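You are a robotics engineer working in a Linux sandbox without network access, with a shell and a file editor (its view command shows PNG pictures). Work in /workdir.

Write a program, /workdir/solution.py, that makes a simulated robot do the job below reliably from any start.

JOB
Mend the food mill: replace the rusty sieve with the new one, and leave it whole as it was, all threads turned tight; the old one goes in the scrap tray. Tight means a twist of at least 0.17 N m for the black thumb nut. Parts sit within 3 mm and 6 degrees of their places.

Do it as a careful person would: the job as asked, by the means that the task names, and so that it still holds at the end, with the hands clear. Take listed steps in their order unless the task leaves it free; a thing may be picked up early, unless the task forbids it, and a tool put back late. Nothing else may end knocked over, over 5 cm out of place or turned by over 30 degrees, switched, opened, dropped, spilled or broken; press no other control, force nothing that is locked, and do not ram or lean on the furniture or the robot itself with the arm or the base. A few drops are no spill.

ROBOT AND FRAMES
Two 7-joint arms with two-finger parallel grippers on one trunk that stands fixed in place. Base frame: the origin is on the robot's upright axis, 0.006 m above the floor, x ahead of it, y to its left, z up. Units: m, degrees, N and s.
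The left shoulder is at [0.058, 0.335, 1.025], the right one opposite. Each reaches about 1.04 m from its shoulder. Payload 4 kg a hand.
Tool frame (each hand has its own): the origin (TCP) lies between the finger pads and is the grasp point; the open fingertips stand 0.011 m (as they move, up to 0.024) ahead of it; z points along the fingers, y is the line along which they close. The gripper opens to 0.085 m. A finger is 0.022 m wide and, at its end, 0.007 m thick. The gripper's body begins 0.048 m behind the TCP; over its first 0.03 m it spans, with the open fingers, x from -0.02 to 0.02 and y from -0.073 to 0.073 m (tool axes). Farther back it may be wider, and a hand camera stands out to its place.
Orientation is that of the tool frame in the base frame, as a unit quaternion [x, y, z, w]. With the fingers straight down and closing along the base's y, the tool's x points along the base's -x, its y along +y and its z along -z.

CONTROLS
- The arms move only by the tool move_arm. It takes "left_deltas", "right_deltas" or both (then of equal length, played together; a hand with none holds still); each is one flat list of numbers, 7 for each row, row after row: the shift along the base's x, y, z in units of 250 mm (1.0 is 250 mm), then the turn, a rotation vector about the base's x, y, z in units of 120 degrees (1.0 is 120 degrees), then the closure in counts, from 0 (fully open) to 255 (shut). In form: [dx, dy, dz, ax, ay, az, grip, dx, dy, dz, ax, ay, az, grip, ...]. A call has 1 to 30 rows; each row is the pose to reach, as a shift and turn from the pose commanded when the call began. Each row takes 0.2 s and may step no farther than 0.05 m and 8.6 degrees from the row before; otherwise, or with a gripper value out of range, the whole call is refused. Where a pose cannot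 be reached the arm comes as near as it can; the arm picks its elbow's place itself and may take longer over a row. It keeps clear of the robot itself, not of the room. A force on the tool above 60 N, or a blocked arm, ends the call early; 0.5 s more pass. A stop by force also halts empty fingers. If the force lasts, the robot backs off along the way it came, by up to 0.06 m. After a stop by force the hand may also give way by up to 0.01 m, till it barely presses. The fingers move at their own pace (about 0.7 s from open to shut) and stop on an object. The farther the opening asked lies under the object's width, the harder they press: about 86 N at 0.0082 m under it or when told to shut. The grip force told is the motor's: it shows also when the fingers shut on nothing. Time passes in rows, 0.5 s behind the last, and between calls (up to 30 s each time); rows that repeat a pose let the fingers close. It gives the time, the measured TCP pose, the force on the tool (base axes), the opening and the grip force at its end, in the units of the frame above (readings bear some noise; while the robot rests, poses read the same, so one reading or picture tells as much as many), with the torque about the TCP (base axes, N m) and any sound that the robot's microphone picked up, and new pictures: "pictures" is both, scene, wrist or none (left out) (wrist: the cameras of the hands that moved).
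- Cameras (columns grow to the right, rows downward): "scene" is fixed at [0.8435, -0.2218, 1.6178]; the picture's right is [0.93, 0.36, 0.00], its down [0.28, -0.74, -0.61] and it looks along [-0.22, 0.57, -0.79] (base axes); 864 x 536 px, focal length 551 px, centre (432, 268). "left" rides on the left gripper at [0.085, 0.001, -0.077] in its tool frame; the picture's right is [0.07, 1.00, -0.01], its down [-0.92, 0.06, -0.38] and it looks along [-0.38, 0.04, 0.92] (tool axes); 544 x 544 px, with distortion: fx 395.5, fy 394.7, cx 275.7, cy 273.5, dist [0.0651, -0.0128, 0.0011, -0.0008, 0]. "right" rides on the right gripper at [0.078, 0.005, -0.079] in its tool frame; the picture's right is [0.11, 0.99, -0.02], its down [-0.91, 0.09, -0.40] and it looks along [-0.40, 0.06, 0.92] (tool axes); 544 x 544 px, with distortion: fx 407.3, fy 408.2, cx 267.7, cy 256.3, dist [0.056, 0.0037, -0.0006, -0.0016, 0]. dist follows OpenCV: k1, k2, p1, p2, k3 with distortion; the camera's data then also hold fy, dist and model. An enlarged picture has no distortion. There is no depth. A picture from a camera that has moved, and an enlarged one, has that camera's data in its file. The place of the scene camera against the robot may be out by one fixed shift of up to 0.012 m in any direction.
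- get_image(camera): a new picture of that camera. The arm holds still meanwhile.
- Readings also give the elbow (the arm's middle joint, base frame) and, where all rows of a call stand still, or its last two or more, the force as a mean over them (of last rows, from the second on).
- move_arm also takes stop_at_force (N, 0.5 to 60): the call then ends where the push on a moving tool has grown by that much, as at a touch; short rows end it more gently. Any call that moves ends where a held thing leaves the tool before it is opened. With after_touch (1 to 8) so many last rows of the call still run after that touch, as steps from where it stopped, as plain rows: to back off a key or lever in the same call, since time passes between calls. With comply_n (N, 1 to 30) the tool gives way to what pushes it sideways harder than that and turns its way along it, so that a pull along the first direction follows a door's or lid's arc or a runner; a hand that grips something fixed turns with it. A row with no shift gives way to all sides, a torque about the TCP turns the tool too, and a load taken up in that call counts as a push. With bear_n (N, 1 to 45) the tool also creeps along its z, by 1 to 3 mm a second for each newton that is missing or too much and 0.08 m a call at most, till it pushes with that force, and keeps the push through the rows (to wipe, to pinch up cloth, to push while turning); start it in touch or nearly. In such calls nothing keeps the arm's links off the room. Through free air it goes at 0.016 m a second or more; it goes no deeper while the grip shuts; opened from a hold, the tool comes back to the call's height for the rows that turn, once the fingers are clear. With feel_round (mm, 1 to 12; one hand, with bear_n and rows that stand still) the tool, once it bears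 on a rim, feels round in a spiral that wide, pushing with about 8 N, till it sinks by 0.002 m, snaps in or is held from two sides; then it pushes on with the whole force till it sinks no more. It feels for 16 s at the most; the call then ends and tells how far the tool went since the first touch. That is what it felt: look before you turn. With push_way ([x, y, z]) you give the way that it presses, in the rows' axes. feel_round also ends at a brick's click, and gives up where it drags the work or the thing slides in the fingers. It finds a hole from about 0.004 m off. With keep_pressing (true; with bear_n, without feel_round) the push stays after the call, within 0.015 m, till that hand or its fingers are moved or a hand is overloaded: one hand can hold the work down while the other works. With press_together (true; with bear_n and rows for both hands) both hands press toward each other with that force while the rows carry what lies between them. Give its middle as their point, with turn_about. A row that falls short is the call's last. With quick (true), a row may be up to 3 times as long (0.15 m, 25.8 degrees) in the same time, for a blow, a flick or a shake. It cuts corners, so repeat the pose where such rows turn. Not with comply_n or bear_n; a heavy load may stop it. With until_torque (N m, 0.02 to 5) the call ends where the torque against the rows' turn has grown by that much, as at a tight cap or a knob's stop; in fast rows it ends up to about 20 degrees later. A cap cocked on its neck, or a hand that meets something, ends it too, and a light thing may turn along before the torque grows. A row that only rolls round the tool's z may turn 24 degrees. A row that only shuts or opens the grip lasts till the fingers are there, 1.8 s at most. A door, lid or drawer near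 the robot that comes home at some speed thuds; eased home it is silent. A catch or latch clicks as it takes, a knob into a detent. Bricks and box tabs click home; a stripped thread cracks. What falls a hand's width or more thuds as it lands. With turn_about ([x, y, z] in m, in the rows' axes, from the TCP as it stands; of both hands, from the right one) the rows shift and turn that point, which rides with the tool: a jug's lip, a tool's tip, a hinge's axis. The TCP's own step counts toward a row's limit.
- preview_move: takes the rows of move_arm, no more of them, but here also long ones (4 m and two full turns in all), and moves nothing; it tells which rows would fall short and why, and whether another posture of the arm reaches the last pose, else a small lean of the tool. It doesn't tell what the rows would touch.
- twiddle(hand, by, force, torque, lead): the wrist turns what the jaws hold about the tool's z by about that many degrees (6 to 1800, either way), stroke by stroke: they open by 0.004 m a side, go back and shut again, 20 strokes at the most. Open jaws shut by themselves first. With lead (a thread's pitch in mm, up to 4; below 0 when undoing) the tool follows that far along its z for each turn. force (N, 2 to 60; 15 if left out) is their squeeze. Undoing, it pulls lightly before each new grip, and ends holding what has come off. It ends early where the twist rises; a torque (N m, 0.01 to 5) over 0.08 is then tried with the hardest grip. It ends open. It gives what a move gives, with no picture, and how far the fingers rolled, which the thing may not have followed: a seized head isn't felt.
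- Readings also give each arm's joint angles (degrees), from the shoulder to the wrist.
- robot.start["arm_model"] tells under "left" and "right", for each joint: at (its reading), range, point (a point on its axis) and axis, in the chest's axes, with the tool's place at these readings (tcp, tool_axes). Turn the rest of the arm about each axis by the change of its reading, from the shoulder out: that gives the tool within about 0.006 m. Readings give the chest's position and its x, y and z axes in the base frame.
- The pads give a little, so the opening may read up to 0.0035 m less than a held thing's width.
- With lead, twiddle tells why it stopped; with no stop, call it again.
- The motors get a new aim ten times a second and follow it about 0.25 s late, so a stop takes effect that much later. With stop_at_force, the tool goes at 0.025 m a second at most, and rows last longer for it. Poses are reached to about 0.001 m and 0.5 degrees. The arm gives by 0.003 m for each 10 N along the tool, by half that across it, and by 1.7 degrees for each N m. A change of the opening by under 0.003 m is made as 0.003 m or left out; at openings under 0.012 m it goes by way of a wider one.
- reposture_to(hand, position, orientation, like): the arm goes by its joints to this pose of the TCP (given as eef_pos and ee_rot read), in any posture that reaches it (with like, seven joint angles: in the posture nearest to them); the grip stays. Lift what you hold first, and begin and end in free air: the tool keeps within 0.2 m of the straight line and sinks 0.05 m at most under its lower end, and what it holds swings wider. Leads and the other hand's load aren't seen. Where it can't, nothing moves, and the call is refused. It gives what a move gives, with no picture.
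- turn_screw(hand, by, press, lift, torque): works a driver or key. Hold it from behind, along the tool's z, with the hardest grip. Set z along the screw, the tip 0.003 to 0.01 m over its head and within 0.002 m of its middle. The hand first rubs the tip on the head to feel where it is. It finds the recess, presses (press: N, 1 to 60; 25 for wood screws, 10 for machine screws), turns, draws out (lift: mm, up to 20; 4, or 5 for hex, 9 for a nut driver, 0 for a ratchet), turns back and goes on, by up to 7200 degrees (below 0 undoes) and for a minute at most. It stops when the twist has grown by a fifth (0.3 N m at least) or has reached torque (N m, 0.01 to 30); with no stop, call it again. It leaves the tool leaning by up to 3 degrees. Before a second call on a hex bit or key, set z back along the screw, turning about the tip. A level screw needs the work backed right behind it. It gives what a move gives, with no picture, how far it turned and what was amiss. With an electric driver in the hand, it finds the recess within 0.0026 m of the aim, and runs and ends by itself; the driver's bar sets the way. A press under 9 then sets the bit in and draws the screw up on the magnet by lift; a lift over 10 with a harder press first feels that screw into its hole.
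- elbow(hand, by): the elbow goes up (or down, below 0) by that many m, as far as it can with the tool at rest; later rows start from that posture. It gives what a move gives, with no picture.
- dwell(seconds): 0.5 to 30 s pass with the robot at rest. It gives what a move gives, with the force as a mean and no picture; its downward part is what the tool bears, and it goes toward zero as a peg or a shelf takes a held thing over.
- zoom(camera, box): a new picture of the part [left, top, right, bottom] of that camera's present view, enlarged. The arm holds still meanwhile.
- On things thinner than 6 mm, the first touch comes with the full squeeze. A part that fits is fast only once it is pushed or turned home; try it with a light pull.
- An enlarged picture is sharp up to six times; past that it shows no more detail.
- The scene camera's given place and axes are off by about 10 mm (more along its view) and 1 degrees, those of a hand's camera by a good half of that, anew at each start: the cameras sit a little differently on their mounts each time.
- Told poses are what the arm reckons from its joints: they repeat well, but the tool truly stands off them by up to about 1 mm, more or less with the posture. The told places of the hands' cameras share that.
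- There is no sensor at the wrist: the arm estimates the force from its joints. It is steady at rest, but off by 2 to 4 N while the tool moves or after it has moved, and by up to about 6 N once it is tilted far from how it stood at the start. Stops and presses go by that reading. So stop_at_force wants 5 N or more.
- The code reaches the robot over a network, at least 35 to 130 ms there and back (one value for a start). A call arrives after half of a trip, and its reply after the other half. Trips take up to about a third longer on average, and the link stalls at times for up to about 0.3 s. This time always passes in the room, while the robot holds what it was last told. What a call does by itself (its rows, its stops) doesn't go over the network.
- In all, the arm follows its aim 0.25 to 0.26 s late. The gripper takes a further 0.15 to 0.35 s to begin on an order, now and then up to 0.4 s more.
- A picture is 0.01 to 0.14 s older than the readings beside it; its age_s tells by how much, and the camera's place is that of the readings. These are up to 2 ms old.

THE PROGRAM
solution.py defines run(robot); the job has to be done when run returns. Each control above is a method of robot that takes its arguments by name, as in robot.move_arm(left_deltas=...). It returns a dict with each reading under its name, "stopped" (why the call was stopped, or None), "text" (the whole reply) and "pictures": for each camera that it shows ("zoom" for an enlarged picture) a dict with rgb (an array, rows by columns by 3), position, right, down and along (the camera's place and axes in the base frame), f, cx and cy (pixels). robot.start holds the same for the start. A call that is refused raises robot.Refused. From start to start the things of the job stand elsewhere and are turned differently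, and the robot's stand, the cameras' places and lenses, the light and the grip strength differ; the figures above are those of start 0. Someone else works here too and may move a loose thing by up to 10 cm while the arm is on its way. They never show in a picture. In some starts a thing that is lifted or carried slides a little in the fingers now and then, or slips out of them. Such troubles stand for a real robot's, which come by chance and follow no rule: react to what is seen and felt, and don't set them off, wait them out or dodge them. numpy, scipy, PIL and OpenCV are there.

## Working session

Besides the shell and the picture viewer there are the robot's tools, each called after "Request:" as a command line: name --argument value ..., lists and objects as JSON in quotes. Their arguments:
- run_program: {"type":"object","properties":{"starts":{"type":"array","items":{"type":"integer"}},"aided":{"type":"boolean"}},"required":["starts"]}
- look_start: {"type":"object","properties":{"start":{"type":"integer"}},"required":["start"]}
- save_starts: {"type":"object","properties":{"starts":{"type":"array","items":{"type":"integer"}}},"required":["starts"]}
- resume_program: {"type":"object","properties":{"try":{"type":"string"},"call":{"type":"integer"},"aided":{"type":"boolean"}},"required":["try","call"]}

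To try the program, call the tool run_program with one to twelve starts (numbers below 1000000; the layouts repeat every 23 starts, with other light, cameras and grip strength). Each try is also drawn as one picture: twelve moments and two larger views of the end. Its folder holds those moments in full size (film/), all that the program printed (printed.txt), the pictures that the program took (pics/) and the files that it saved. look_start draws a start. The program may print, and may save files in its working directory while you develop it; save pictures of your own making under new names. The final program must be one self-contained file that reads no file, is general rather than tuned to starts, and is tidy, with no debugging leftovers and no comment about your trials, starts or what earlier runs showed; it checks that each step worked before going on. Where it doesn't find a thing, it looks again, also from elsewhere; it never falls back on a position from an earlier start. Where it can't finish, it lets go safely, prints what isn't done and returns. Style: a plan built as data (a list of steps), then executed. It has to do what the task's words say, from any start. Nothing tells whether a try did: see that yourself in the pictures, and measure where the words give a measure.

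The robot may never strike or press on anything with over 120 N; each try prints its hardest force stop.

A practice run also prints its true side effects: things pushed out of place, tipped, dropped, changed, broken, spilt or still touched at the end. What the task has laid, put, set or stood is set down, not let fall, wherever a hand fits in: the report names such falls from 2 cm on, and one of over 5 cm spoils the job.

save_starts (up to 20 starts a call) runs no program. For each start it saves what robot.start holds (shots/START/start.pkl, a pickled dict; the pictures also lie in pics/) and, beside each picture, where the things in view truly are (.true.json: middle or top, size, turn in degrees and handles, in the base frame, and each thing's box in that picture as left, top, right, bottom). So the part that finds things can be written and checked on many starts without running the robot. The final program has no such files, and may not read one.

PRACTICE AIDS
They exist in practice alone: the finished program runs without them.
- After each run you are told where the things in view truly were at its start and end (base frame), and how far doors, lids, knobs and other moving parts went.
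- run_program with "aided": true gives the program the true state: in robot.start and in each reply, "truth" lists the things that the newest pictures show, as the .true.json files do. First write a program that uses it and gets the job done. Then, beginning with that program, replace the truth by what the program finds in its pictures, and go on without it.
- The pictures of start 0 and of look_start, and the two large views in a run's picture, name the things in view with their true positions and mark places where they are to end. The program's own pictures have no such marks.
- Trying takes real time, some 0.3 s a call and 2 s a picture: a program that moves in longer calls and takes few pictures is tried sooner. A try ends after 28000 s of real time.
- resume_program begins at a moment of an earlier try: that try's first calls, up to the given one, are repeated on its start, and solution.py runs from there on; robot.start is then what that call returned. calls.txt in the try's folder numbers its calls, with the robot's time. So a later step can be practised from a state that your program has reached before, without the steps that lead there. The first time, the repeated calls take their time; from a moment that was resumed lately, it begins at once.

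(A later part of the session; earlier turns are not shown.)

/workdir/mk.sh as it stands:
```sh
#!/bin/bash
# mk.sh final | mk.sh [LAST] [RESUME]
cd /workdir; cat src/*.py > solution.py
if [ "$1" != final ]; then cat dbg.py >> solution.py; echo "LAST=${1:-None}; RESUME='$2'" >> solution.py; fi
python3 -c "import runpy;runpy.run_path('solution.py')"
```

```bash
cd /workdir && cat src/g_bench.py
```

```text
# ------------------------------------------------------------------------ finding and handling

ROUGH_TABLE, ROUGH_SIZE = 0.72, 0.96      # only for aiming the first look
BACK_LEAN, EASY_LEAN, STEEPEST_IN_BOWL, STEEPEST = -25, 20, 28, 55
FIRM, HARDEST = 0.0055, WIDEST            # how far under a thing's width the jaws are sent


def lean_of(held):
    """The lean of the tool at which a thing with this pose in the tool's frame stands upright."""
    return np.degrees(np.arctan2(held.axis[0], -held.axis[2]))


def rise_over(points, standing, margin, floor=0.0):
    """How far the points have to rise to be above all that stands within margin of them."""
    tops = np.where(apart(points[:, None], standing) < margin, standing[:, 2], floor).max(1)
    return (tops - points[:, 2]).max()


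class Bench:
    """What is known of the things on the table, and the ways to find and handle them."""

    def __init__(self, robot):
        self.robot = robot
        self.arms = [Arm(robot, side) for side in ("left", "right")]
        self.arm = self.helper = self.table = None
        self.bowl, self.bridge, self.crank = (
            Thing("bowl", BOWL), Thing("bridge", BRIDGE), Thing("crank", CRANK))
        self.studs = [Thing("stud", STUD), Thing("stud", STUD)]
        self.nuts = [Thing("thumb nut", NUT), Thing("thumb nut", NUT)]
        self.old, self.new = Thing("rusty sieve", RUSTY_SIEVE), Thing("new sieve", SIEVE)
        self.tray = Thing("scrap tray", TRAY)
        self.helping_hand = Thing("helping hand", HELPING_HAND)
        self.works = [self.crank, self.bridge]
        self.mill = [self.bowl, *self.works, *self.studs, *self.nuts, self.old]
        self.things = [*self.mill, self.new, self.tray, self.helping_hand]
        self.load = {}      # thing in the hand: its pose in the tool's frame
        self.mishaps = 0    # since the load was taken
        self.barred = []    # grasps at which the fingers have met something

    @property
    def held(self):
        return next(iter(self.load), None)

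    # Looking

    def others(self, things):
        return [thing for thing in self.things if thing.pose and thing not in things]

    def standing(self, things):
        """Points all over the other things."""
        return np.vstack([thing.surface() for thing in self.others(things)])

    def note(self, things, seen):
        """Take over the poses seen; the rest of the mill goes with the bowl."""
        if self.bowl in things:
            change = seen[things.index(self.bowl)].pose * self.bowl.pose.inverse()
            for part in self.mill:
                part.pose = change * part.pose
        for thing, sighting in zip(things, seen):
            thing.pose, thing.size, thing.share = sighting.pose, sighting.size, sighting.share

    def group_of(self, thing):
        """The things by which this one is found."""
        if thing in self.mill:
            return [part for part in (self.bowl, self.bridge, *self.studs) if part in self.mill]
        return self.works if thing in self.works else [thing]

    def rests(self, thing):
        """The ways in which a thing may have come to lie about where it is."""
        ground = upright(at_height(centre_of(thing), self.table.height))
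        return [thing.at(ground * Pose(rest.p * thing.size, rest.R))
                for rest in (Pose(), *thing.kind.falls)]

    def sightings(self, view, thing, radius):
        """Look for a thing, with those by which it is found, in each way that it may stand."""
        group, wide = self.group_of(thing), radius > 0.05
        behind = self.others(self.mill if thing in self.mill and wide else group)
        if wide and group[0].kind is NUT:
            view.cover(behind)
            view.covered |= self.table.beyond(view)
        if thing is self.tray and (wide or not self.load):
            yield locate_tray(view, self.rests(thing)[0], radius + 0.1)
        elif group is self.works and wide:
            yield locate_works(view, self.crank, self.rests(self.bridge), radius, behind)
        elif group is self.works:
            loose = thing.astray
            play = [freedom(), freedom(0.0003, 0.001 * loose, 3 * loose, 5)]
            yield locate(view, group, radius, 8, 0, behind, play, loose)
        elif thing in self.mill:
            group = [part for part in group if not (wide and part.kind is STUD)]
            turn_shows = self.bridge in (*group, *self.load)
            play = [freedom(0.0003, twist=0.3) * (part is self.bridge) for part in group]
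            yield locate(view, group, radius, 180 if wide else 8 * turn_shows, 0, behind, play)
        else:
            for fallen, guess in enumerate(self.rests(thing) + group if thing.astray else group):
                yield locate(view, [guess], radius, guess.period / 2, 0, behind,
                             loose=fallen > 0 and thing.kind is not NUT)

    def sight(self, view, thing, radius=0.015):
        """Find the thing in the picture, within radius of where it was last."""
        best = None
        for seen in self.sightings(view, thing, radius):
            if seen and (not best or credit(seen) > credit(best) + 0.04):
                best = seen
        if best and thing is self.new and self.old in self.mill:
            best = best if apart(best[0].pose.p, self.bowl.pose.p) > 0.06 else None
        if best:
            self.note(self.group_of(thing), best)
        return bool(best)

    def overlook(self, point):
        """A picture of the table round the point from high above."""
        if not self.load:
            self.arm.grip(WIDEST)
        point = at_height(point, self.table.height)
        self.travel(self.arm.viewpoint(point, 0.44, over=20 if self.load else 0))
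        view = self.look()
        if not self.load:
            self.table.update(view)
        return view

    def sweep(self):
        """Give pictures of each part of the table in turn, first of those where things lie."""
        table, cells = self.table, self.table.cells
        from_arm, from_mill = apart(cells, self.arm.shoulder), apart(cells, self.bowl.pose.p)
        from_looks = (from_arm < 1.0) * 1.0
        for _ in range(9):
            gain = table.depth(table.occupied & (from_mill > 0.17), cells) * (from_looks > 0.1)
            if gain.max() < 0.045:
                gain = ndimage.uniform_filter(((from_looks > 0.2) & table.bare) * 1.0, 60)
                gain *= table.bare * (from_arm < 0.9) * (0.6 - from_mill)
            if gain.max() < 0.015:
                return
            point = cells[np.unravel_index(gain.argmax(), gain.shape)]
            from_looks = np.minimum(from_looks, apart(cells, point))
            yield self.overlook(point), point

    def seek(self, thing):
        """Find a thing that is not where it was: from above that place, then from elsewhere."""
        view = self.overlook(self.group_of(thing)[0].pose.p)
        if self.sight(view, thing, 0.16) or self.sight(view, thing, 0.3):
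            return
        if self.load:
            self.park()
            self.seek(thing)
            thing.astray = False
            raise Trouble(f"the hand had to be emptied to look for the {thing.name}")
        for view, point in self.sweep():
            if self.sight_anew(view, thing, point):
                return
        raise Trouble(f"the {thing.name} is not to be seen")

    def sight_anew(self, view, thing, point):
        group = self.group_of(thing)
        before = [part.at(part.pose) for part in group]
        pose, last = upright(point - UP * group[0].kind.foot * group[0].size), group[0].pose
        self.note(group, [part.at(pose * last.inverse() * part.pose if last else pose)
                          for part in group])
        if self.sight(view, thing, 0.3):
            return True
        self.note(group, before)
        return False

    def inspect(self, thing, hover):
        """Go to the pose that hover() gives and find the thing from there. Returns the picture."""
        for _ in range(3):
            if thing.astray:
                opening = self.arm.asked
                self.seek(thing)
                self.arm.grip(opening)
            self.travel(hover())
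            if self.arm.tangled and not self.load:
                self.untangle()
                self.travel(hover())
            view = self.look()
            thing.astray = not self.sight(view, thing)
            if not thing.astray:
                return view
        raise Trouble(f"the {thing.name} does not show clearly from near")

    def look(self):
        """A picture, from which the pose of what is held is taken anew."""
        view, tool = self.arm.view(), self.arm.pose
        if self.load:
            held = [thing.at(tool * pose) for thing, pose in self.load.items()]
            self.note(list(self.load), locate_held(view, held, tool))
            self.load = {thing: tool.inverse() * thing.pose for thing in self.load}
            view.cover(self.load)
        return view

    # Moving

    def travel(self, goal):
        """Go to the pose over whatever stands between, no higher than is needed."""
        self.arm.raise_elbow()
        arm, start = self.arm, self.arm.aim
        carried = np.vstack([arm.hull,
                             *(thing.at(pose).surface() for thing, pose in self.load.items())])
        swerve = (wrap(goal.yaw - arm.outward(goal.p)) - wrap(start.yaw - arm.outward(start.p))
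                  + wrap(arm.outward(goal.p) - arm.outward(start.p)))
        unswerved = goal.moved(vector=-UP * swerve)
        way = [between(start, unswerved, share).moved(vector=UP * swerve * share)
               for share in np.linspace(0, 1, 21)]
        standing, level = self.standing(self.load), -np.inf
        if apart(start.p, goal.p) > 0.01 or abs(swerve) > 20:
            level = max(pose.p[2] + rise_over(pose(carried), standing, 0.025, self.table.height)
                        for pose in way) + 0.012
        for pose in way:
            pose.p[2] = max(pose.p[2], level)
        arm.move([way[0]], way[1:], [goal], pace=0.025 if self.load else 0.045)
        self.check_load()

    def untangle(self):
        """Roll the arm's joints back, high over the table where the wrist is nearly straight."""
        heading = self.arm.outward(self.bowl.pose.p)
        aloft = Pose(self.arm.shoulder + 0.62 * toward(heading), pointing(heading, 45))
        self.travel(aloft)
        self.arm.reposture(aloft)

    def check_load(self):
        """Keep track of what is held, and make sure that it is still between the fingers."""
        for thing, pose in self.load.items():
            thing.pose = self.arm.pose * pose
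        if self.load and not self.pinches(self.held):
            name = self.held.name
            self.lose_load()
            raise Trouble(f"the {name} has slipped out of the fingers")

    def lose_load(self):
        """Take what was held to lie somewhere under the hand."""
        for thing, pose in self.load.items():
            last = self.arm.pose * pose
            place = at_height(last.p, self.table.height - thing.kind.foot * thing.size)
            thing.pose, thing.astray = upright(place, last.yaw), True
        self.load = {}

    def pinches(self, thing):
        return self.arm.pinches(thing.kind.width * thing.size)

    def grasp(self, thing, lean, swerve=0.0, rise=0.0):
        """The tool's pose for holding a thing: the pads along its axis, and on a nut's flats."""
        heading, axis = self.arm.outward(thing.pose.p) + swerve, thing.pose.axis
        point, tipped = thing.middle, abs(axis[2]) < 0.99
        if tipped:
            heading += wrap(bearing(axis) - heading, 180)
        if thing.kind is NUT:
            heading += 0 if tipped else wrap(thing.pose.yaw - heading, NUT.period)
            depth = thing.size * (0.009 if tipped else 0.0065)
            point, axis = thing.outward(UP * 0.01) - UP * depth, UP
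        R = pointing(heading, lean)
        pads = point + axis * (0.008 * abs(axis @ R[:, 2]) + 0.011 * abs(axis @ R[:, 0]))
        return Pose(pads + UP * rise - R[:, 2] * (fingertip(thing.kind.width) - 0.008), R)

    def lean_for(self, thing, wanted=EASY_LEAN):
        """The nearest lean with which the hand gets to the thing and a little above it."""
        for lean in leans_near(wanted):
            if self.arm.spare_reach(self.grasp(thing, lean, rise=0.03)) > 0:
                return lean
        raise Trouble(f"the {thing.name} is out of reach")

    def best_grasp(self, things, lean):
        """A grasp in reach and clear of all else, with this lean against the thing or near it."""
        arm, thing, standing = self.arm, things[0], self.standing(things)
        usual, hull = self.grasp(thing, self.lean_for(thing, lean)), arm.hull
        off_axis = apart(thing.pose.p, self.bowl.pose.p)
        if off_axis < 0.03 and thing.pose.tilt < 8:
            return usual

        def awkwardness(tool):
            swerve = abs(wrap(tool.yaw - arm.outward(tool.p)))
            failures = sum(abs(wrap(tool.yaw - other.yaw, 180)) < 50
                           for other in self.barred if apart(tool.p, other.p) < 0.02)
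            return (abs(lean_of(tool.inverse() * thing.pose) - lean) + swerve / 8
                    + 100 * (swerve > 150) + 20 * failures)

        tools = [self.grasp(thing, other, swerve) for swerve in range(-144, 145, 36)
                 for other in range(BACK_LEAN, 1 + (STEEPEST if abs(swerve) < 45 else 25), 5)]
        tools = sorted((tool for tool in (usual, *tools)
                        if arm.spare_reach(tool.moved(UP * 0.03)) > 0), key=awkwardness)
        for margin, tool in itertools.product((0.012, 0.008, 0.004), tools):
            if rise_over(tool(hull), standing, margin) < -0.003:
                return tool
        if off_axis < 0.06 and thing.kind is not NUT:
            return usual
        raise Trouble(f"there is no room for the hand at the {thing.name}")

    def open_round(self, thing):
        self.arm.grip(thing.kind.width * thing.size + 0.011)

    def squeeze(self, thing, by):
        self.arm.grip(thing.kind.width * thing.size - by)
        if not self.pinches(thing):
            raise Trouble(f"the fingers have missed the {thing.name}")

    def reach_round(self, thing, tool):
        """Bring the open fingers straight down to both sides of the thing."""
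        self.arm.move([tool.moved(UP * 0.024)])
        if self.arm.feel(tool) > 0.003:
            self.barred.append(tool)
            raise Trouble(f"something is in the way at the {thing.name}")

    def take(self, things, tool):
        self.reach_round(things[0], tool)
        self.squeeze(things[0], FIRM if things[0].kind is NUT else HARDEST)
        self.hold(things)

    def hold(self, things):
        """Take the things as the load; the others hang square on the axis of the first."""
        first = things[0].pose
        for thing in things[1:]:
            thing.pose = Pose(first.p, swing(thing.pose.axis, first.axis) @ thing.pose.R)
        self.load = {thing: self.arm.pose.inverse() * thing.pose for thing in things}
        self.mill = [part for part in self.mill if part not in things]
        self.mishaps = 0

    def lift(self, by):
        self.arm.move([self.arm.aim.moved(UP * by)], pace=0.012)
        self.check_load()

    def holding_at(self, place, swerve=0.0):
        """The tool's pose that stands what it holds upright at the place."""
        held = self.load[self.held]
        R = pointing(self.arm.outward(place) + swerve, 0)
        R = swing(R @ held.axis, UP) @ R
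        return Pose(place - R @ held.p, R)

    def lower(self, tool, slow=0.008, slack=0.003):
        """Bring what is held down to rest, the last part of the way by feel."""
        self.arm.move([at_level(tool, self.arm.aim)], [tool.moved(UP * slow)], pace=0.02)
        short = self.arm.feel(tool)
        self.check_load()
        return short < slack

    def let_go(self):
        thing, self.load = self.held, {}
        self.open_round(thing)
        self.lift(0.03)

    def room_for(self, kind, spots):
        """How much room a thing of this kind would have to spare at each of these places."""
        standing = cKDTree(self.standing(self.load)[:, :2])
        across = np.cross(UP, unit((spots - self.arm.shoulder) * (1, 1, 0)))
        room = []
        for offset, radius in kind.room:
            centres = spots + offset * across
            room += [self.table.margin(centres) - radius,
                     standing.query(centres[:, :2])[0] - radius - 0.02]
        return np.min(room, axis=0)

    def free_spot(self, tool_at):
        """A roomy place for what is held; tool_at(place) is the pose that puts it there.

        A nut leaves a good place free for the works, and is not carried across the open bowl.
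        """
        arm, table, kind, mill = self.arm, self.table, self.held.kind, self.bowl.pose.p
        spots = table.cells[::2, ::2][table.bare[::2, ::2]]
        spots = np.array([spot for spot in spots[apart(spots, mill) < 0.6]
                          if arm.spare_reach(tool_at(spot + UP * 0.12)) > 0]).reshape(-1, 3)
        room, far = self.room_for(kind, spots), apart(spots, arm.shoulder)
        if lean_of(self.load[self.held]) > STEEPEST_IN_BOWL + 5:
            standing = self.standing(self.load)
            tall = cKDTree(standing[standing[:, 2] > table.height + 0.04, :2])
            wrists = spots[:, :2] - 0.13 * unit((spots - arm.shoulder)[:, :2])
            room = np.minimum(room, tall.query(wrists)[0] - 0.08)
        if not np.any(room > -0.02):
            raise Trouble("there is no room on the table")
        merit = (np.minimum(room, 0.03) - (room < -0.02)
                 - 0.1 * apart(spots, arm.aim.p) - 0.1 * (far > kind.farthest))
        if kind is NUT:
            for_works = np.minimum(self.room_for(CRANK, spots), 0.02) - 0.1 * (far > CRANK.farthest)
            kept = spots[for_works > for_works.max() - 0.005]
            merit -= 0.2 * np.array([apart(kept, spot).max() < 0.17 for spot in spots])
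            side = unit((arm.aim.p - mill) * (1, 1, 0))
            merit -= 0.035 * ((spots - mill) @ side < 0.05)
        return spots[merit.argmax()]

    def park(self):
        """Stand what is held on a bare part of the table, as nearly upright as the hand can."""
        thing, lean = self.held, lean_of(self.load[self.held])
        askew = not BACK_LEAN <= lean <= STEEPEST and thing.kind is NUT
        hull = self.arm.hull

        def tool_at(spot):
            if askew:
                return self.grasp(thing.at(upright(spot)), np.clip(lean, BACK_LEAN, STEEPEST))
            tool = self.holding_at(spot - UP * thing.kind.foot * thing.size)
            return tool.moved(UP * max(0, spot[2] - tool(hull)[:, 2].min()))

        spot = self.free_spot(tool_at)
        self.travel(tool_at(spot + UP * 0.018))
        self.look()
        if not self.lower(tool_at(spot)):
            self.table.bare &= apart(self.table.cells, spot) > 0.01
            raise Trouble(f"the {thing.name} does not come down to the table")
        self.let_go()
        thing.astray = askew

    def find_near(self, things, lean):
        """Find things from just above them, with the fingers ready."""
        thing = things[0]
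        rise = UP * (0.03 if thing.kind is NUT else 0.06)
        self.open_round(thing)
        view = self.inspect(thing, lambda: self.best_grasp(things, lean).moved(rise))
        if thing in self.mill:
            seen = locate(view, [thing], 0.004, thing.period / 2, behind=self.others([thing]))
            if not seen:
                raise Trouble(f"the {thing.name} is not in its place in the mill")
            self.note([thing], seen)

    def fetch(self, things, lean, steepest):
        """Get things into the hand; held badly, they are put by and taken anew."""
        thing = things[0]
        for _ in range(5):
            if not self.load:
                self.find_near(things, lean)
                if thing.pose.tilt > 60 and thing.kind is not NUT:
                    break
                tool = self.best_grasp(things, lean)
                if np.linalg.norm(turn_between(self.arm.aim.R, tool.R)) > 20:
                    self.travel(tool.moved(UP * 0.03))
                self.take(things, tool)
            if -10 <= lean_of(self.load[thing]) <= steepest and self.mishaps < 2:
                return
            self.park()
        raise Trouble(f"the {thing.name} cannot be taken upright")
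```

```bash
cd /workdir && ./mk.sh None && cp -r src src_056 && ls runs | tail -5 && df -h /workdir | tail -1
```

```text
052_start167
052_start171
053_start162
054_start162
055_start171
/dev/vda        252G   11G   71G  14% /
```

Request:
run_program --starts '[172,173,174,175,176,177,178,179,180,181]'

```text
start 172: the program ran to its end; ended at 776 s after 335 calls; force stops 0; side effects: none; picture: runs/056_start172/film.png
truly, at the start (base frame, m): food mill bowl middle [0.597, 0.624, 0.763], turned -28.0 degrees; new sieve middle [0.698, 0.347, 0.726], turned 14.0 degrees; mill paddle middle [0.646, 0.598, 0.777], turned -28.0 degrees; blue mill bridge middle [0.646, 0.598, 0.797], turned -28.0 degrees; black thumb nut middle [0.598, 0.508, 0.813], turned -45.0 degrees; black thumb nut middle [0.695, 0.688, 0.812], turned -28.0 degrees; mill crank middle [0.672, 0.584, 0.824], turned -28.0 degrees; rusty sieve middle [0.646, 0.598, 0.746], turned -28.0 degrees; scrap top [0.845, 0.232, 0.719], turned -48.0 degrees; tablecloth clip middle [0.645, -0.08, 0.737], turned 43.0 degrees
truly, at the end (base frame, m): food mill bowl middle [0.595, 0.624, 0.763], turned -27.0 degrees; new sieve middle [0.645, 0.597, 0.746], turned -34.0 degrees; mill paddle middle [0.645, 0.597, 0.777], turned -27.0 degrees; blue mill bridge middle [0.645, 0.598, 0.797], turned -27.0 degrees; black thumb nut middle [0.598, 0.508, 0.812], turned -163.0 degrees; black thumb nut middle [0.692, 0.689, 0.812], turned 110.0 degrees; mill crank middle [0.671, 0.584, 0.824], turned -27.0 degrees; rusty sieve middle [0.847, 0.23, 0.73], turned 9.0 degrees; scrap top [0.845, 0.232, 0.719], turned -48.0 degrees; leaflet middle [0.987, 0.51, 0.84], turned -50.0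 degrees
The mill is mended.

start 173: the program ran to its end; ended at 903 s after 390 calls; force stops 0; side effects: none; picture: runs/056_start173/film.png
truly, at the start (base frame, m): food mill bowl middle [0.476, 0.602, 0.768], turned -19.0 degrees; new sieve middle [0.699, 0.405, 0.732], turned 124.0 degrees; mill paddle middle [0.528, 0.584, 0.782], turned -19.0 degrees; blue mill bridge middle [0.528, 0.584, 0.802], turned -19.0 degrees; black thumb nut middle [0.495, 0.489, 0.817], turned -176.0 degrees; black thumb nut middle [0.56, 0.679, 0.816], turned -19.0 degrees; mill crank middle [0.555, 0.575, 0.828], turned -19.0 degrees; rusty sieve middle [0.528, 0.584, 0.751], turned -19.0 degrees; scrap top [0.817, 0.327, 0.725], turned -25.0 degrees
truly, at the end (base frame, m): food mill bowl middle [0.475, 0.6, 0.768], turned -17.0 degrees; new sieve middle [0.526, 0.584, 0.751], turned 82.0 degrees; mill paddle middle [0.527, 0.584, 0.782], turned -17.0 degrees; blue mill bridge middle [0.527, 0.584, 0.802], turned -17.0 degrees; black thumb nut middle [0.499, 0.489, 0.816], turned -9.0 degrees; black thumb nut middle [0.557, 0.68, 0.816], turned -174.0 degrees; mill crank middle [0.554, 0.576, 0.828], turned -17.0 degrees; rusty sieve middle [0.818, 0.327, 0.736], turned 19.0 degrees; scrap top [0.817, 0.327, 0.725], turned -25.0 degrees
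The mill is mended.

start 174: the program ran to its end; ended at 860 s after 362 calls; force stops 0; side effects: none; picture: runs/056_start174/film.png
truly, at the start (base frame, m): food mill bowl middle [0.494, 0.579, 0.772], turned -29.0 degrees; new sieve middle [0.822, 0.449, 0.736], turned 137.0 degrees; mill paddle middle [0.542, 0.553, 0.786], turned -29.0 degrees; blue mill bridge middle [0.542, 0.553, 0.805], turned -29.0 degrees; black thumb nut middle [0.494, 0.465, 0.821], turned -132.0 degrees; black thumb nut middle [0.589, 0.64, 0.821], turned 148.0 degrees; mill crank middle [0.567, 0.539, 0.832], turned -29.0 degrees; rusty sieve middle [0.542, 0.553, 0.755], turned -29.0 degrees; scrap top [0.746, 0.274, 0.729], turned -126.0 degrees
truly, at the end (base frame, m): food mill bowl middle [0.493, 0.579, 0.772], turned -28.0 degrees; new sieve middle [0.541, 0.553, 0.755], turned 80.0 degrees; mill paddle middle [0.542, 0.553, 0.786], turned -30.0 degrees; blue mill bridge middle [0.542, 0.553, 0.805], turned -28.0 degrees; black thumb nut middle [0.495, 0.466, 0.82], turned 25.0 degrees; black thumb nut middle [0.588, 0.642, 0.82], turned -28.0 degrees; mill crank middle [0.566, 0.538, 0.832], turned -30.0 degrees; rusty sieve middle [0.744, 0.272, 0.74], turned 13.0 degrees; scrap top [0.746, 0.274, 0.729], turned -126.0 degrees
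The mill is mended.

start 175: the program ran to its end; ended at 917 s after 381 calls; force stops 0; side effects: none; picture: runs/056_start175/film.png
truly, at the start (base frame, m): food mill bowl middle [0.506, 0.605, 0.759], turned -22.0 degrees; new sieve middle [0.66, 0.405, 0.722], turned -39.0 degrees; mill paddle middle [0.558, 0.584, 0.773], turned -22.0 degrees; blue mill bridge middle [0.557, 0.584, 0.793], turned -22.0 degrees; black thumb nut middle [0.519, 0.49, 0.807], turned -22.0 degrees; black thumb nut middle [0.596, 0.678, 0.809], turned -88.0 degrees; mill crank middle [0.584, 0.573, 0.82], turned -22.0 degrees; rusty sieve middle [0.557, 0.584, 0.742], turned -22.0 degrees; scrap top [0.816, 0.36, 0.714], turned -29.0 degrees; tablecloth clip middle [0.675, -0.015, 0.733], turned 51.0 degrees
truly, at the end (base frame, m): food mill bowl middle [0.504, 0.604, 0.759], turned -21.0 degrees; new sieve middle [0.556, 0.583, 0.742], turned -86.0 degrees; mill paddle middle [0.557, 0.584, 0.773], turned -22.0 degrees; blue mill bridge middle [0.556, 0.584, 0.793], turned -21.0 degrees; black thumb nut middle [0.52, 0.489, 0.807], turned 164.0 degrees; black thumb nut middle [0.592, 0.679, 0.807], turned 70.0 degrees; mill crank middle [0.584, 0.573, 0.82], turned -22.0 degrees; rusty sieve middle [0.817, 0.36, 0.726], turned 21.0 degrees; scrap top [0.816, 0.36, 0.714], turned -29.0 degrees
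The mill is mended.

start 176: the program ran to its end; ended at 793 s after 333 calls; force stops 0; side effects: none; picture: runs/056_start176/film.png
truly, at the start (base frame, m): food mill bowl middle [0.553, 0.522, 0.764], turned -69.0 degrees; new sieve middle [0.728, 0.333, 0.728], turned -150.0 degrees; mill paddle middle [0.572, 0.471, 0.778], turned -69.0 degrees; blue mill bridge middle [0.572, 0.471, 0.797], turned -69.0 degrees; black thumb nut middle [0.479, 0.436, 0.811], turned -69.0 degrees; black thumb nut middle [0.665, 0.507, 0.812], turned -129.0 degrees; mill crank middle [0.582, 0.445, 0.823], turned -69.0 degrees; rusty sieve middle [0.572, 0.471, 0.747], turned -69.0 degrees; scrap top [0.818, 0.204, 0.721], turned -48.0 degrees; tablecloth clip middle [0.62, -0.126, 0.739], turned 41.0 degrees
truly, at the end (base frame, m): food mill bowl middle [0.552, 0.523, 0.764], turned -69.0 degrees; new sieve middle [0.57, 0.473, 0.747], turned 119.0 degrees; mill paddle middle [0.57, 0.473, 0.778], turned -69.0 degrees; blue mill bridge middle [0.57, 0.472, 0.797], turned -69.0 degrees; black thumb nut middle [0.478, 0.437, 0.811], turned -55.0 degrees; black thumb nut middle [0.664, 0.507, 0.811], turned 112.0 degrees; mill crank middle [0.58, 0.446, 0.823], turned -69.0 degrees; rusty sieve middle [0.818, 0.205, 0.732], turned 11.0 degrees; scrap top [0.818, 0.204, 0.721], turned -48.0 degrees
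The mill is mended.

start 177: the program ran to its end; ended at 1065 s after 459 calls; force stops 0; side effects: none; picture: runs/056_start177/film.png
truly, at the start (base frame, m): food mill bowl middle [0.636, 0.603, 0.778], turned -67.0 degrees; new sieve middle [0.764, 0.371, 0.741], turned 19.0 degrees; mill paddle middle [0.658, 0.552, 0.792], turned -67.0 degrees; blue mill bridge middle [0.658, 0.552, 0.812], turned -67.0 degrees; black thumb nut middle [0.564, 0.511, 0.827], turned -67.0 degrees; black thumb nut middle [0.752, 0.592, 0.829], turned -74.0 degrees; mill crank middle [0.67, 0.525, 0.839], turned -67.0 degrees; rusty sieve middle [0.658, 0.552, 0.76], turned -67.0 degrees; scrap top [0.948, 0.149, 0.733], turned -41.0 degrees; tablecloth clip middle [0.71, -0.142, 0.751], turned 38.0 degrees; magazine middle [0.875, -0.413, 0.804], turned 32.0 degrees; magazine middle [0.88, -0.42, 0.814], turned 35.0 degrees; magazine middle [0.875, -0.399, 0.794], turned 51.0 degrees; magazine middle [0.876, -0.4, 0.784], turned 25.0 degrees; magazine middle [0.888, -0.412, 0.774], turned 30.0 degrees
truly, at the end (base frame, m): food mill bowl middle [0.635, 0.604, 0.778], turned -66.0 degrees; new sieve middle [0.657, 0.552, 0.76], turned -70.0 degrees; mill paddle middle [0.658, 0.552, 0.792], turned -68.0 degrees; blue mill bridge middle [0.658, 0.552, 0.812], turned -66.0 degrees; black thumb nut middle [0.565, 0.51, 0.827], turned 111.0 degrees; black thumb nut middle [0.752, 0.595, 0.827], turned 132.0 degrees; mill crank middle [0.669, 0.525, 0.839], turned -68.0 degrees; rusty sieve middle [0.948, 0.149, 0.744], turned -11.0 degrees; scrap top [0.948, 0.149, 0.733], turned -41.0 degrees
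Trouble: stopped in row 9 (left hand): the held thing left the tool; the commanded pose is now the measured one
Trouble: stopped in row 5 (left hand): the held thing left the tool; the commanded pose is now the measured one
Trouble: stopped in row 14 (left hand): the held thing left the tool; the commanded pose is now the measured one
The mill is mended.

start 178: the program ran to its end; ended at 926 s after 397 calls; force stops 0; side effects: none; picture: runs/056_start178/film.png
truly, at the start (base frame, m): food mill bowl middle [0.702, -0.395, 0.766], turned -126.0 degrees; new sieve middle [0.359, -0.778, 0.729], turned -70.0 degrees; mill paddle middle [0.669, -0.442, 0.781], turned -126.0 degrees; blue mill bridge middle [0.669, -0.442, 0.801], turned -126.0 degrees; black thumb nut middle [0.584, -0.38, 0.817], turned -126.0 degrees; black thumb nut middle [0.753, -0.503, 0.817], turned -31.0 degrees; mill crank middle [0.651, -0.466, 0.829], turned -126.0 degrees; rusty sieve middle [0.669, -0.442, 0.749], turned -126.0 degrees; scrap top [0.459, -0.569, 0.721], turned -125.0 degrees; scrap tray middle [0.459, -0.569, 0.728], turned -125.0 degrees
truly, at the end (base frame, m): food mill bowl middle [0.702, -0.394, 0.766], turned -125.0 degrees; new sieve middle [0.67, -0.441, 0.749], turned -113.0 degrees; mill paddle middle [0.669, -0.441, 0.781], turned -124.0 degrees; blue mill bridge middle [0.669, -0.441, 0.801], turned -125.0 degrees; black thumb nut middle [0.584, -0.381, 0.816], turned 92.0 degrees; black thumb nut middle [0.755, -0.501, 0.816], turned -36.0 degrees; mill crank middle [0.653, -0.466, 0.829], turned -124.0 degrees; rusty sieve middle [0.459, -0.568, 0.733], turned -52.0 degrees; scrap top [0.459, -0.569, 0.721],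 turned -125.0 degrees; scrap tray middle [0.459, -0.569, 0.728], turned -125.0 degrees
Trouble: stopped in row 10 (right hand): the held thing left the tool; the commanded pose is now the measured one
The mill is mended.

start 179: the program ran to its end; ended at 819 s after 345 calls; force stops 0; side effects: none; picture: runs/056_start179/film.png
truly, at the start (base frame, m): food mill bowl middle [0.651, -0.322, 0.763], turned -93.0 degrees; new sieve middle [0.516, -0.602, 0.728], turned -98.0 degrees; mill paddle middle [0.648, -0.375, 0.777], turned -93.0 degrees; blue mill bridge middle [0.648, -0.375, 0.796], turned -93.0 degrees; black thumb nut middle [0.551, -0.37, 0.811], turned 139.0 degrees; black thumb nut middle [0.745, -0.38, 0.81], turned -93.0 degrees; mill crank middle [0.646, -0.403, 0.821], turned -93.0 degrees; rusty sieve middle [0.648, -0.375, 0.747], turned -93.0 degrees; scrap top [0.432, -0.761, 0.721], turned -139.0 degrees
truly, at the end (base frame, m): food mill bowl middle [0.649, -0.322, 0.763], turned -92.0 degrees; new sieve middle [0.646, -0.376, 0.747], turned -132.0 degrees; mill paddle middle [0.647, -0.376, 0.777], turned -93.0 degrees; blue mill bridge middle [0.647, -0.376, 0.796], turned -92.0 degrees; black thumb nut middle [0.55, -0.372, 0.81], turned 85.0 degrees; black thumb nut middle [0.745, -0.379, 0.81], turned -9.0 degrees; mill crank middle [0.646, -0.403, 0.821], turned -93.0 degrees; rusty sieve middle [0.433, -0.761, 0.732], turned -72.0 degrees; scrap top [0.432, -0.761, 0.721], turned -139.0 degrees
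The mill is mended.

start 180: the program ran to its end; ended at 792 s after 347 calls; force stops 0; side effects: none; picture: runs/056_start180/film.png
truly, at the start (base frame, m): food mill bowl middle [0.543, 0.658, 0.772], turned -14.0 degrees; new sieve middle [0.687, 0.332, 0.736], turned -134.0 degrees; mill paddle middle [0.596, 0.644, 0.786], turned -14.0 degrees; blue mill bridge middle [0.596, 0.644, 0.805], turned -14.0 degrees; black thumb nut middle [0.571, 0.547, 0.821], turned 21.0 degrees; black thumb nut middle [0.621, 0.741, 0.82], turned -158.0 degrees; mill crank middle [0.623, 0.637, 0.832], turned -14.0 degrees; rusty sieve middle [0.596, 0.644, 0.755], turned -14.0 degrees; scrap top [0.841, 0.172, 0.728], turned -33.0 degrees; tablecloth clip middle [0.624, -0.134, 0.746], turned 41.0 degrees
truly, at the end (base frame, m): food mill bowl middle [0.542, 0.657, 0.772], turned -14.0 degrees; new sieve middle [0.595, 0.643, 0.755], turned -164.0 degrees; mill paddle middle [0.595, 0.643, 0.786], turned -14.0 degrees; blue mill bridge middle [0.595, 0.644, 0.805], turned -14.0 degrees; black thumb nut middle [0.572, 0.547, 0.82], turned -65.0 degrees; black thumb nut middle [0.62, 0.741, 0.82], turned 134.0 degrees; mill crank middle [0.622, 0.636, 0.832], turned -14.0 degrees; rusty sieve middle [0.841, 0.172, 0.74], turned 5.0 degrees; scrap top [0.841, 0.172, 0.728], turned -33.0 degrees
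The mill is mended.

start 181: the program ran to its end; ended at 939 s after 402 calls; force stops 0; side effects: none; picture: runs/056_start181/film.png
truly, at the start (base frame, m): food mill bowl middle [0.525, 0.587, 0.761], turned -21.0 degrees; new sieve middle [0.719, 0.429, 0.725], turned -149.0 degrees; mill paddle middle [0.577, 0.567, 0.775], turned -21.0 degrees; blue mill bridge middle [0.576, 0.567, 0.795], turned -21.0 degrees; black thumb nut middle [0.54, 0.474, 0.809], turned -21.0 degrees; black thumb nut middle [0.612, 0.661, 0.809], turned -21.0 degrees; mill crank middle [0.603, 0.557, 0.821], turned -21.0 degrees; rusty sieve middle [0.576, 0.567, 0.744], turned -21.0 degrees; scrap top [0.828, 0.268, 0.718], turned -48.0 degrees; tablecloth clip middle [0.637, -0.082, 0.736], turned 43.0 degrees
truly, at the end (base frame, m): food mill bowl middle [0.525, 0.587, 0.761], turned -20.0 degrees; new sieve middle [0.576, 0.569, 0.744], turned 162.0 degrees; mill paddle middle [0.576, 0.569, 0.775], turned -21.0 degrees; blue mill bridge middle [0.576, 0.569, 0.795], turned -20.0 degrees; black thumb nut middle [0.542, 0.474, 0.809], turned 143.0 degrees; black thumb nut middle [0.611, 0.663, 0.809], turned 163.0 degrees; mill crank middle [0.603, 0.558, 0.821], turned -21.0 degrees; rusty sieve middle [0.828, 0.27, 0.729], turned 15.0 degrees; scrap top [0.828, 0.268, 0.718], turned -48.0 degrees
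The mill is mended.
```

```bash
cd /workdir && python3 sm.py 056 | cut -c1-260; cat sm.py; cat runs/056_start177/printed.txt | head -20
```

```text
056_start172 tw .00 0.04 .00 .54 | 0.19 .00 .44 | h -0.2---+ 0.3--+ -0.1 -0.2 F6@61l/s4 ev  low 180r.57
056_start173 tw 0.16 .00 .00 0.01 .00 .03 .34 | .00 .00 0.01 0.02 .00 .28 .37 | h -0.5-----+ 1.0---+ 0.1 -1.7 F7@148l/s5 ev  low 
056_start174 tw 0.34 0.34 0.24 0.24 0.00 .34 | 0.08 0.03 .00 .02 0.02 .30 | h 0.4---+ 1.6-----+ 0.1 0.2 F5@118l/s5 ev  low 
056_start175 tw 0.02 .00 0.34 .00 0.03 .58 | .00 0.08 .00 0.16 0.08 .60 | h 1.6-----+ -0.5------+ 0.0 -1.0 F8@78l/s4 ev  low 
056_start176 tw .00 0.30 .30 | 0.02 0.10 .00 .30 | h 0.5--+ 0.1---+ -0.1 -1.2 F8@44r/s3 ev  low 
056_start177 tw 0.02 0.06 0.06 0.04 .28 .23 .00 .30 | .00 0.02 0.19 0.01 .34 | h 1.8----+ 0.2-----+ -0.1 0.1 F9@396l/s14 ev 195/s8! 240/s10! 340/s14:thud 340/s14! low 
056_start178 tw 0.07 0.06 .02 0.03 .03 .50 | .00 0.09 0.30 0.00 .00 .27 .52 | h 0.7-----+ 0.1-----+ -1.4 -0.0 F8@81r/s4 ev 104/s4:thud 104/s4! low 110t.56 120t.54 186t.54
056_start179 tw 0.01 .00 0.06 .36 | .00 0.09 0.06 .49 | h -0.3----+ 0.8---+ 0.1 -1.4 F6@128r/s5 ev  low 
056_start180 tw 0.19 0.02 .00 .34 | 0.17 .00 .05 .30 | h 0.8----+ 0.9----+ -0.3 -1.6 F10@163r/s6 ev  low 100t.55
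056_start181 tw .00 0.06 .00 0.02 0.01 .00 .30 | 0.01 0.01 0.05 .01 .00 .37 | h -0.4------+ -0.4------+ -0.5 -0.0 F6@164l/s5 ev  low 
# compact summary of whole runs
import sys,re,glob,numpy as np
for d in sorted(glob.glob('runs/'+sys.argv[1]+'*'),key=lambda d:int(d.split('start')[1])):
    J={'l':[],'r':[]};tw=[];h=[];ev=[];low=[];step=0;F=0;end=''
    for l in open(d+'/log.txt'):
        w=l.split()
        if ' STEP ' in l: step=w[3]
        m=re.search(r' ([lr]) p\(.*F(\[.*?\]).* j(\[.*\])',l)
        if m:
            J[m[1]].append(eval(m[3]));f=np.linalg.norm(eval(m[2]))
            if f>F: F=f;Fw=f'{w[0]}{m[1]}/s{step}'
        if w[2:3]==['off']: h[-1]+='-+'[w[3]=='True']
        if w[2:3]==['twist']: tw.append(w[3][1:])
        if w[2:4]==['nut','height']: h.append('%.1f'%float(w[4]));tw.append('|') if int(step)>10 else 0
        if 'NOT SIGHTED' in l and step!='2': ev.append(f'{w[0]}/s{step}?{w[4]}')
        if 'TROUBLE' in l or 'REFUSED' in l or 'Traceback' in l: ev.append(f'{w[0]}/s{step}!')
        if 'heard' in l: ev.append(f'{w[0]}/s{step}:'+l.split('heard:')[1].split('|')[0].strip())
        if w[2:3]==['repo'] and step!='0': ev.append(f'{w[0]}/s{step}repo')
        if w[2:3]==['seen'] and float(l.split('share ')[1][:4])<0.58 and w[3] not in('stud','bridge'): low.append(f'{w[0]}{w[3][0]}'+l.split('share ')[1][1:4])
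        if w[2:3]==['END']: end=w[4]
    print(d[5:],'tw',' '.join(tw),'h',' '.join(h),'F%.0f@%s'%(F,Fw),'ev',' '.join(ev[:14]),'low',' '.join(low[:12]))
Trouble: stopped in row 9 (left hand): the held thing left the tool; the commanded pose is now the measured one
Trouble: stopped in row 5 (left hand): the held thing left the tool; the commanded pose is now the measured one
Trouble: stopped in row 14 (left hand): the held thing left the tool; the commanded pose is now the measured one
The mill is mended.
```

View /workdir/runs/056_start177/film.png

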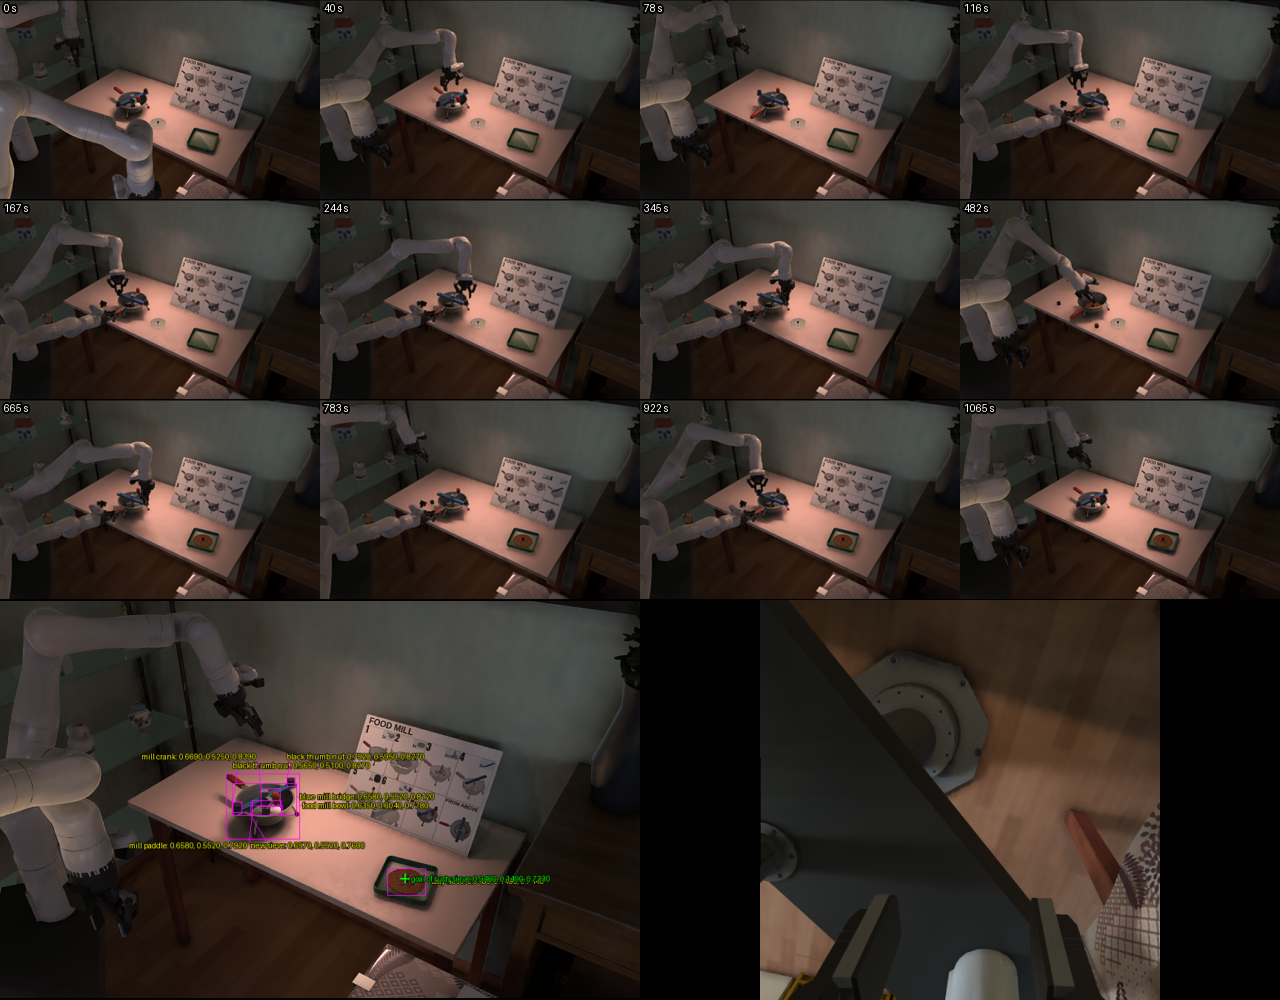

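```bash
cd /workdir && for d in runs/056_*; do echo $d $(grep -E "parts|twist [-0-9]|nut height" $d/log.txt | awk '{ if($3=="parts") printf "[%s %s", $4,$5; else if ($3=="twist") printf " z%s] ", $6; else printf " | " }'); done | cut -c1-420
```

```text
runs/056_start172 | | [0.00 0.00 z0.8] [0.00 -0.04 z0.1] [0.02 0.00 z0.1] [0.54 0.63 z-0.2] | [0.05 -0.19 z1.8] [0.06 0.00 z1.1] [0.44 0.51 z0.8] |
runs/056_start173 | | [-0.16 0.00 z1.5] [0.01 0.00 z1.4] [0.03 0.00 z0.9] [-0.01 0.00 z0.8] [0.06 0.00 z0.1] [0.03 0.09 z-0.6] [0.43 0.34 z-0.7] | [0.05 0.00 z1.4] [0.01 0.00 z1.3] [-0.01 0.00 z1.0] [-0.02 0.00 z0.3] [0.01 0.00 z-0.4] [0.28 0.34 z-0.8] [0.37 0.48 z-0.8] |
runs/056_start174 | | [0.04 -0.34 z2.1] [0.02 -0.34 z1.4] [-0.04 -0.24 z0.7] [-0.01 -0.24 z-0.0] [0.05 -0.00 z-0.7] [0.34 0.34 z-0.8] | [-0.08 0.00 z2.3] [-0.03 0.00 z1.6] [0.01 0.00 z0.9] [0.02 0.10 z0.2] [-0.02 0.00 z-0.5] [0.34 0.30 z-0.6] |
runs/056_start175 | | [-0.02 0.00 z2.6] [0.01 0.00 z1.9] [0.03 -0.34 z1.2] [0.01 0.00 z0.5] [-0.03 0.00 z-0.2] [0.58 0.58 z-0.4] | [0.00 0.00 z3.1] [-0.08 0.00 z2.4] [0.01 0.00 z1.7] [-0.16 -0.00 z1.0] [-0.08 0.00 z0.3] [0.76 0.60 z0.1] |
runs/056_start176 | | [0.16 0.00 z0.7] [0.10 -0.30 z0.0] [0.44 0.30 z-0.5] | [-0.02 0.00 z2.8] [-0.03 -0.10 z2.1] [0.03 0.00 z1.4] [0.30 0.30 z0.8] |
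runs/056_start177 | | [-0.02 0.00 z2.8] [-0.03 -0.06 z2.1] [-0.01 -0.06 z1.4] [0.00 -0.04 z0.7] [0.28 0.34 z0.6] [0.23 0.36 z0.6] [0.17 0.00 z0.5] [0.34 0.30 z0.5] | [0.02 0.00 z2.6] [-0.02 0.00 z1.9] [0.01 -0.19 z1.2] [-0.01 0.00 z0.5] [0.36 0.34 z0.4] |
runs/056_start178 | | [-0.07 -0.00 z2.5] [-0.05 -0.06 z1.8] [0.02 0.06 z1.1] [-0.03 0.00 z0.4] [0.03 0.08 z-0.3] [0.50 0.54 z-0.6] | [0.02 0.00 z3.9] [-0.09 0.00 z3.2] [-0.03 -0.30 z2.5] [0.13 -0.00 z1.8] [0.04 0.00 z1.1] [0.38 0.27 z0.7] [0.52 0.67 z0.7] |
runs/056_start179 | | [-0.01 0.00 z1.1] [0.01 0.00 z0.4] [-0.01 -0.06 z-0.3] [0.45 0.36 z-0.7] | [0.01 0.00 z2.2] [0.05 -0.09 z1.5] [-0.02 -0.06 z0.8] [0.49 0.58 z0.2] |
runs/056_start180 | | [-0.04 -0.19 z1.4] [-0.02 0.00 z0.7] [0.01 0.00 z0.0] [0.49 0.34 z-0.2] | [-0.17 -0.05 z1.3] [0.04 0.00 z0.6] [0.11 0.05 z-0.1] [0.42 0.30 z-0.3] |
runs/056_start181 | | [0.03 0.00 z2.7] [0.00 -0.06 z2.0] [0.04 0.00 z1.8] [-0.02 0.00 z1.1] [-0.01 0.00 z0.4] [0.07 0.00 z-0.3] [0.30 0.34 z-0.4] | [-0.01 0.00 z2.4] [-0.01 0.00 z1.7] [0.00 -0.05 z1.5] [0.01 0.05 z0.8] [0.01 0.00 z0.1] [0.37 0.58 z-0.6] |
```

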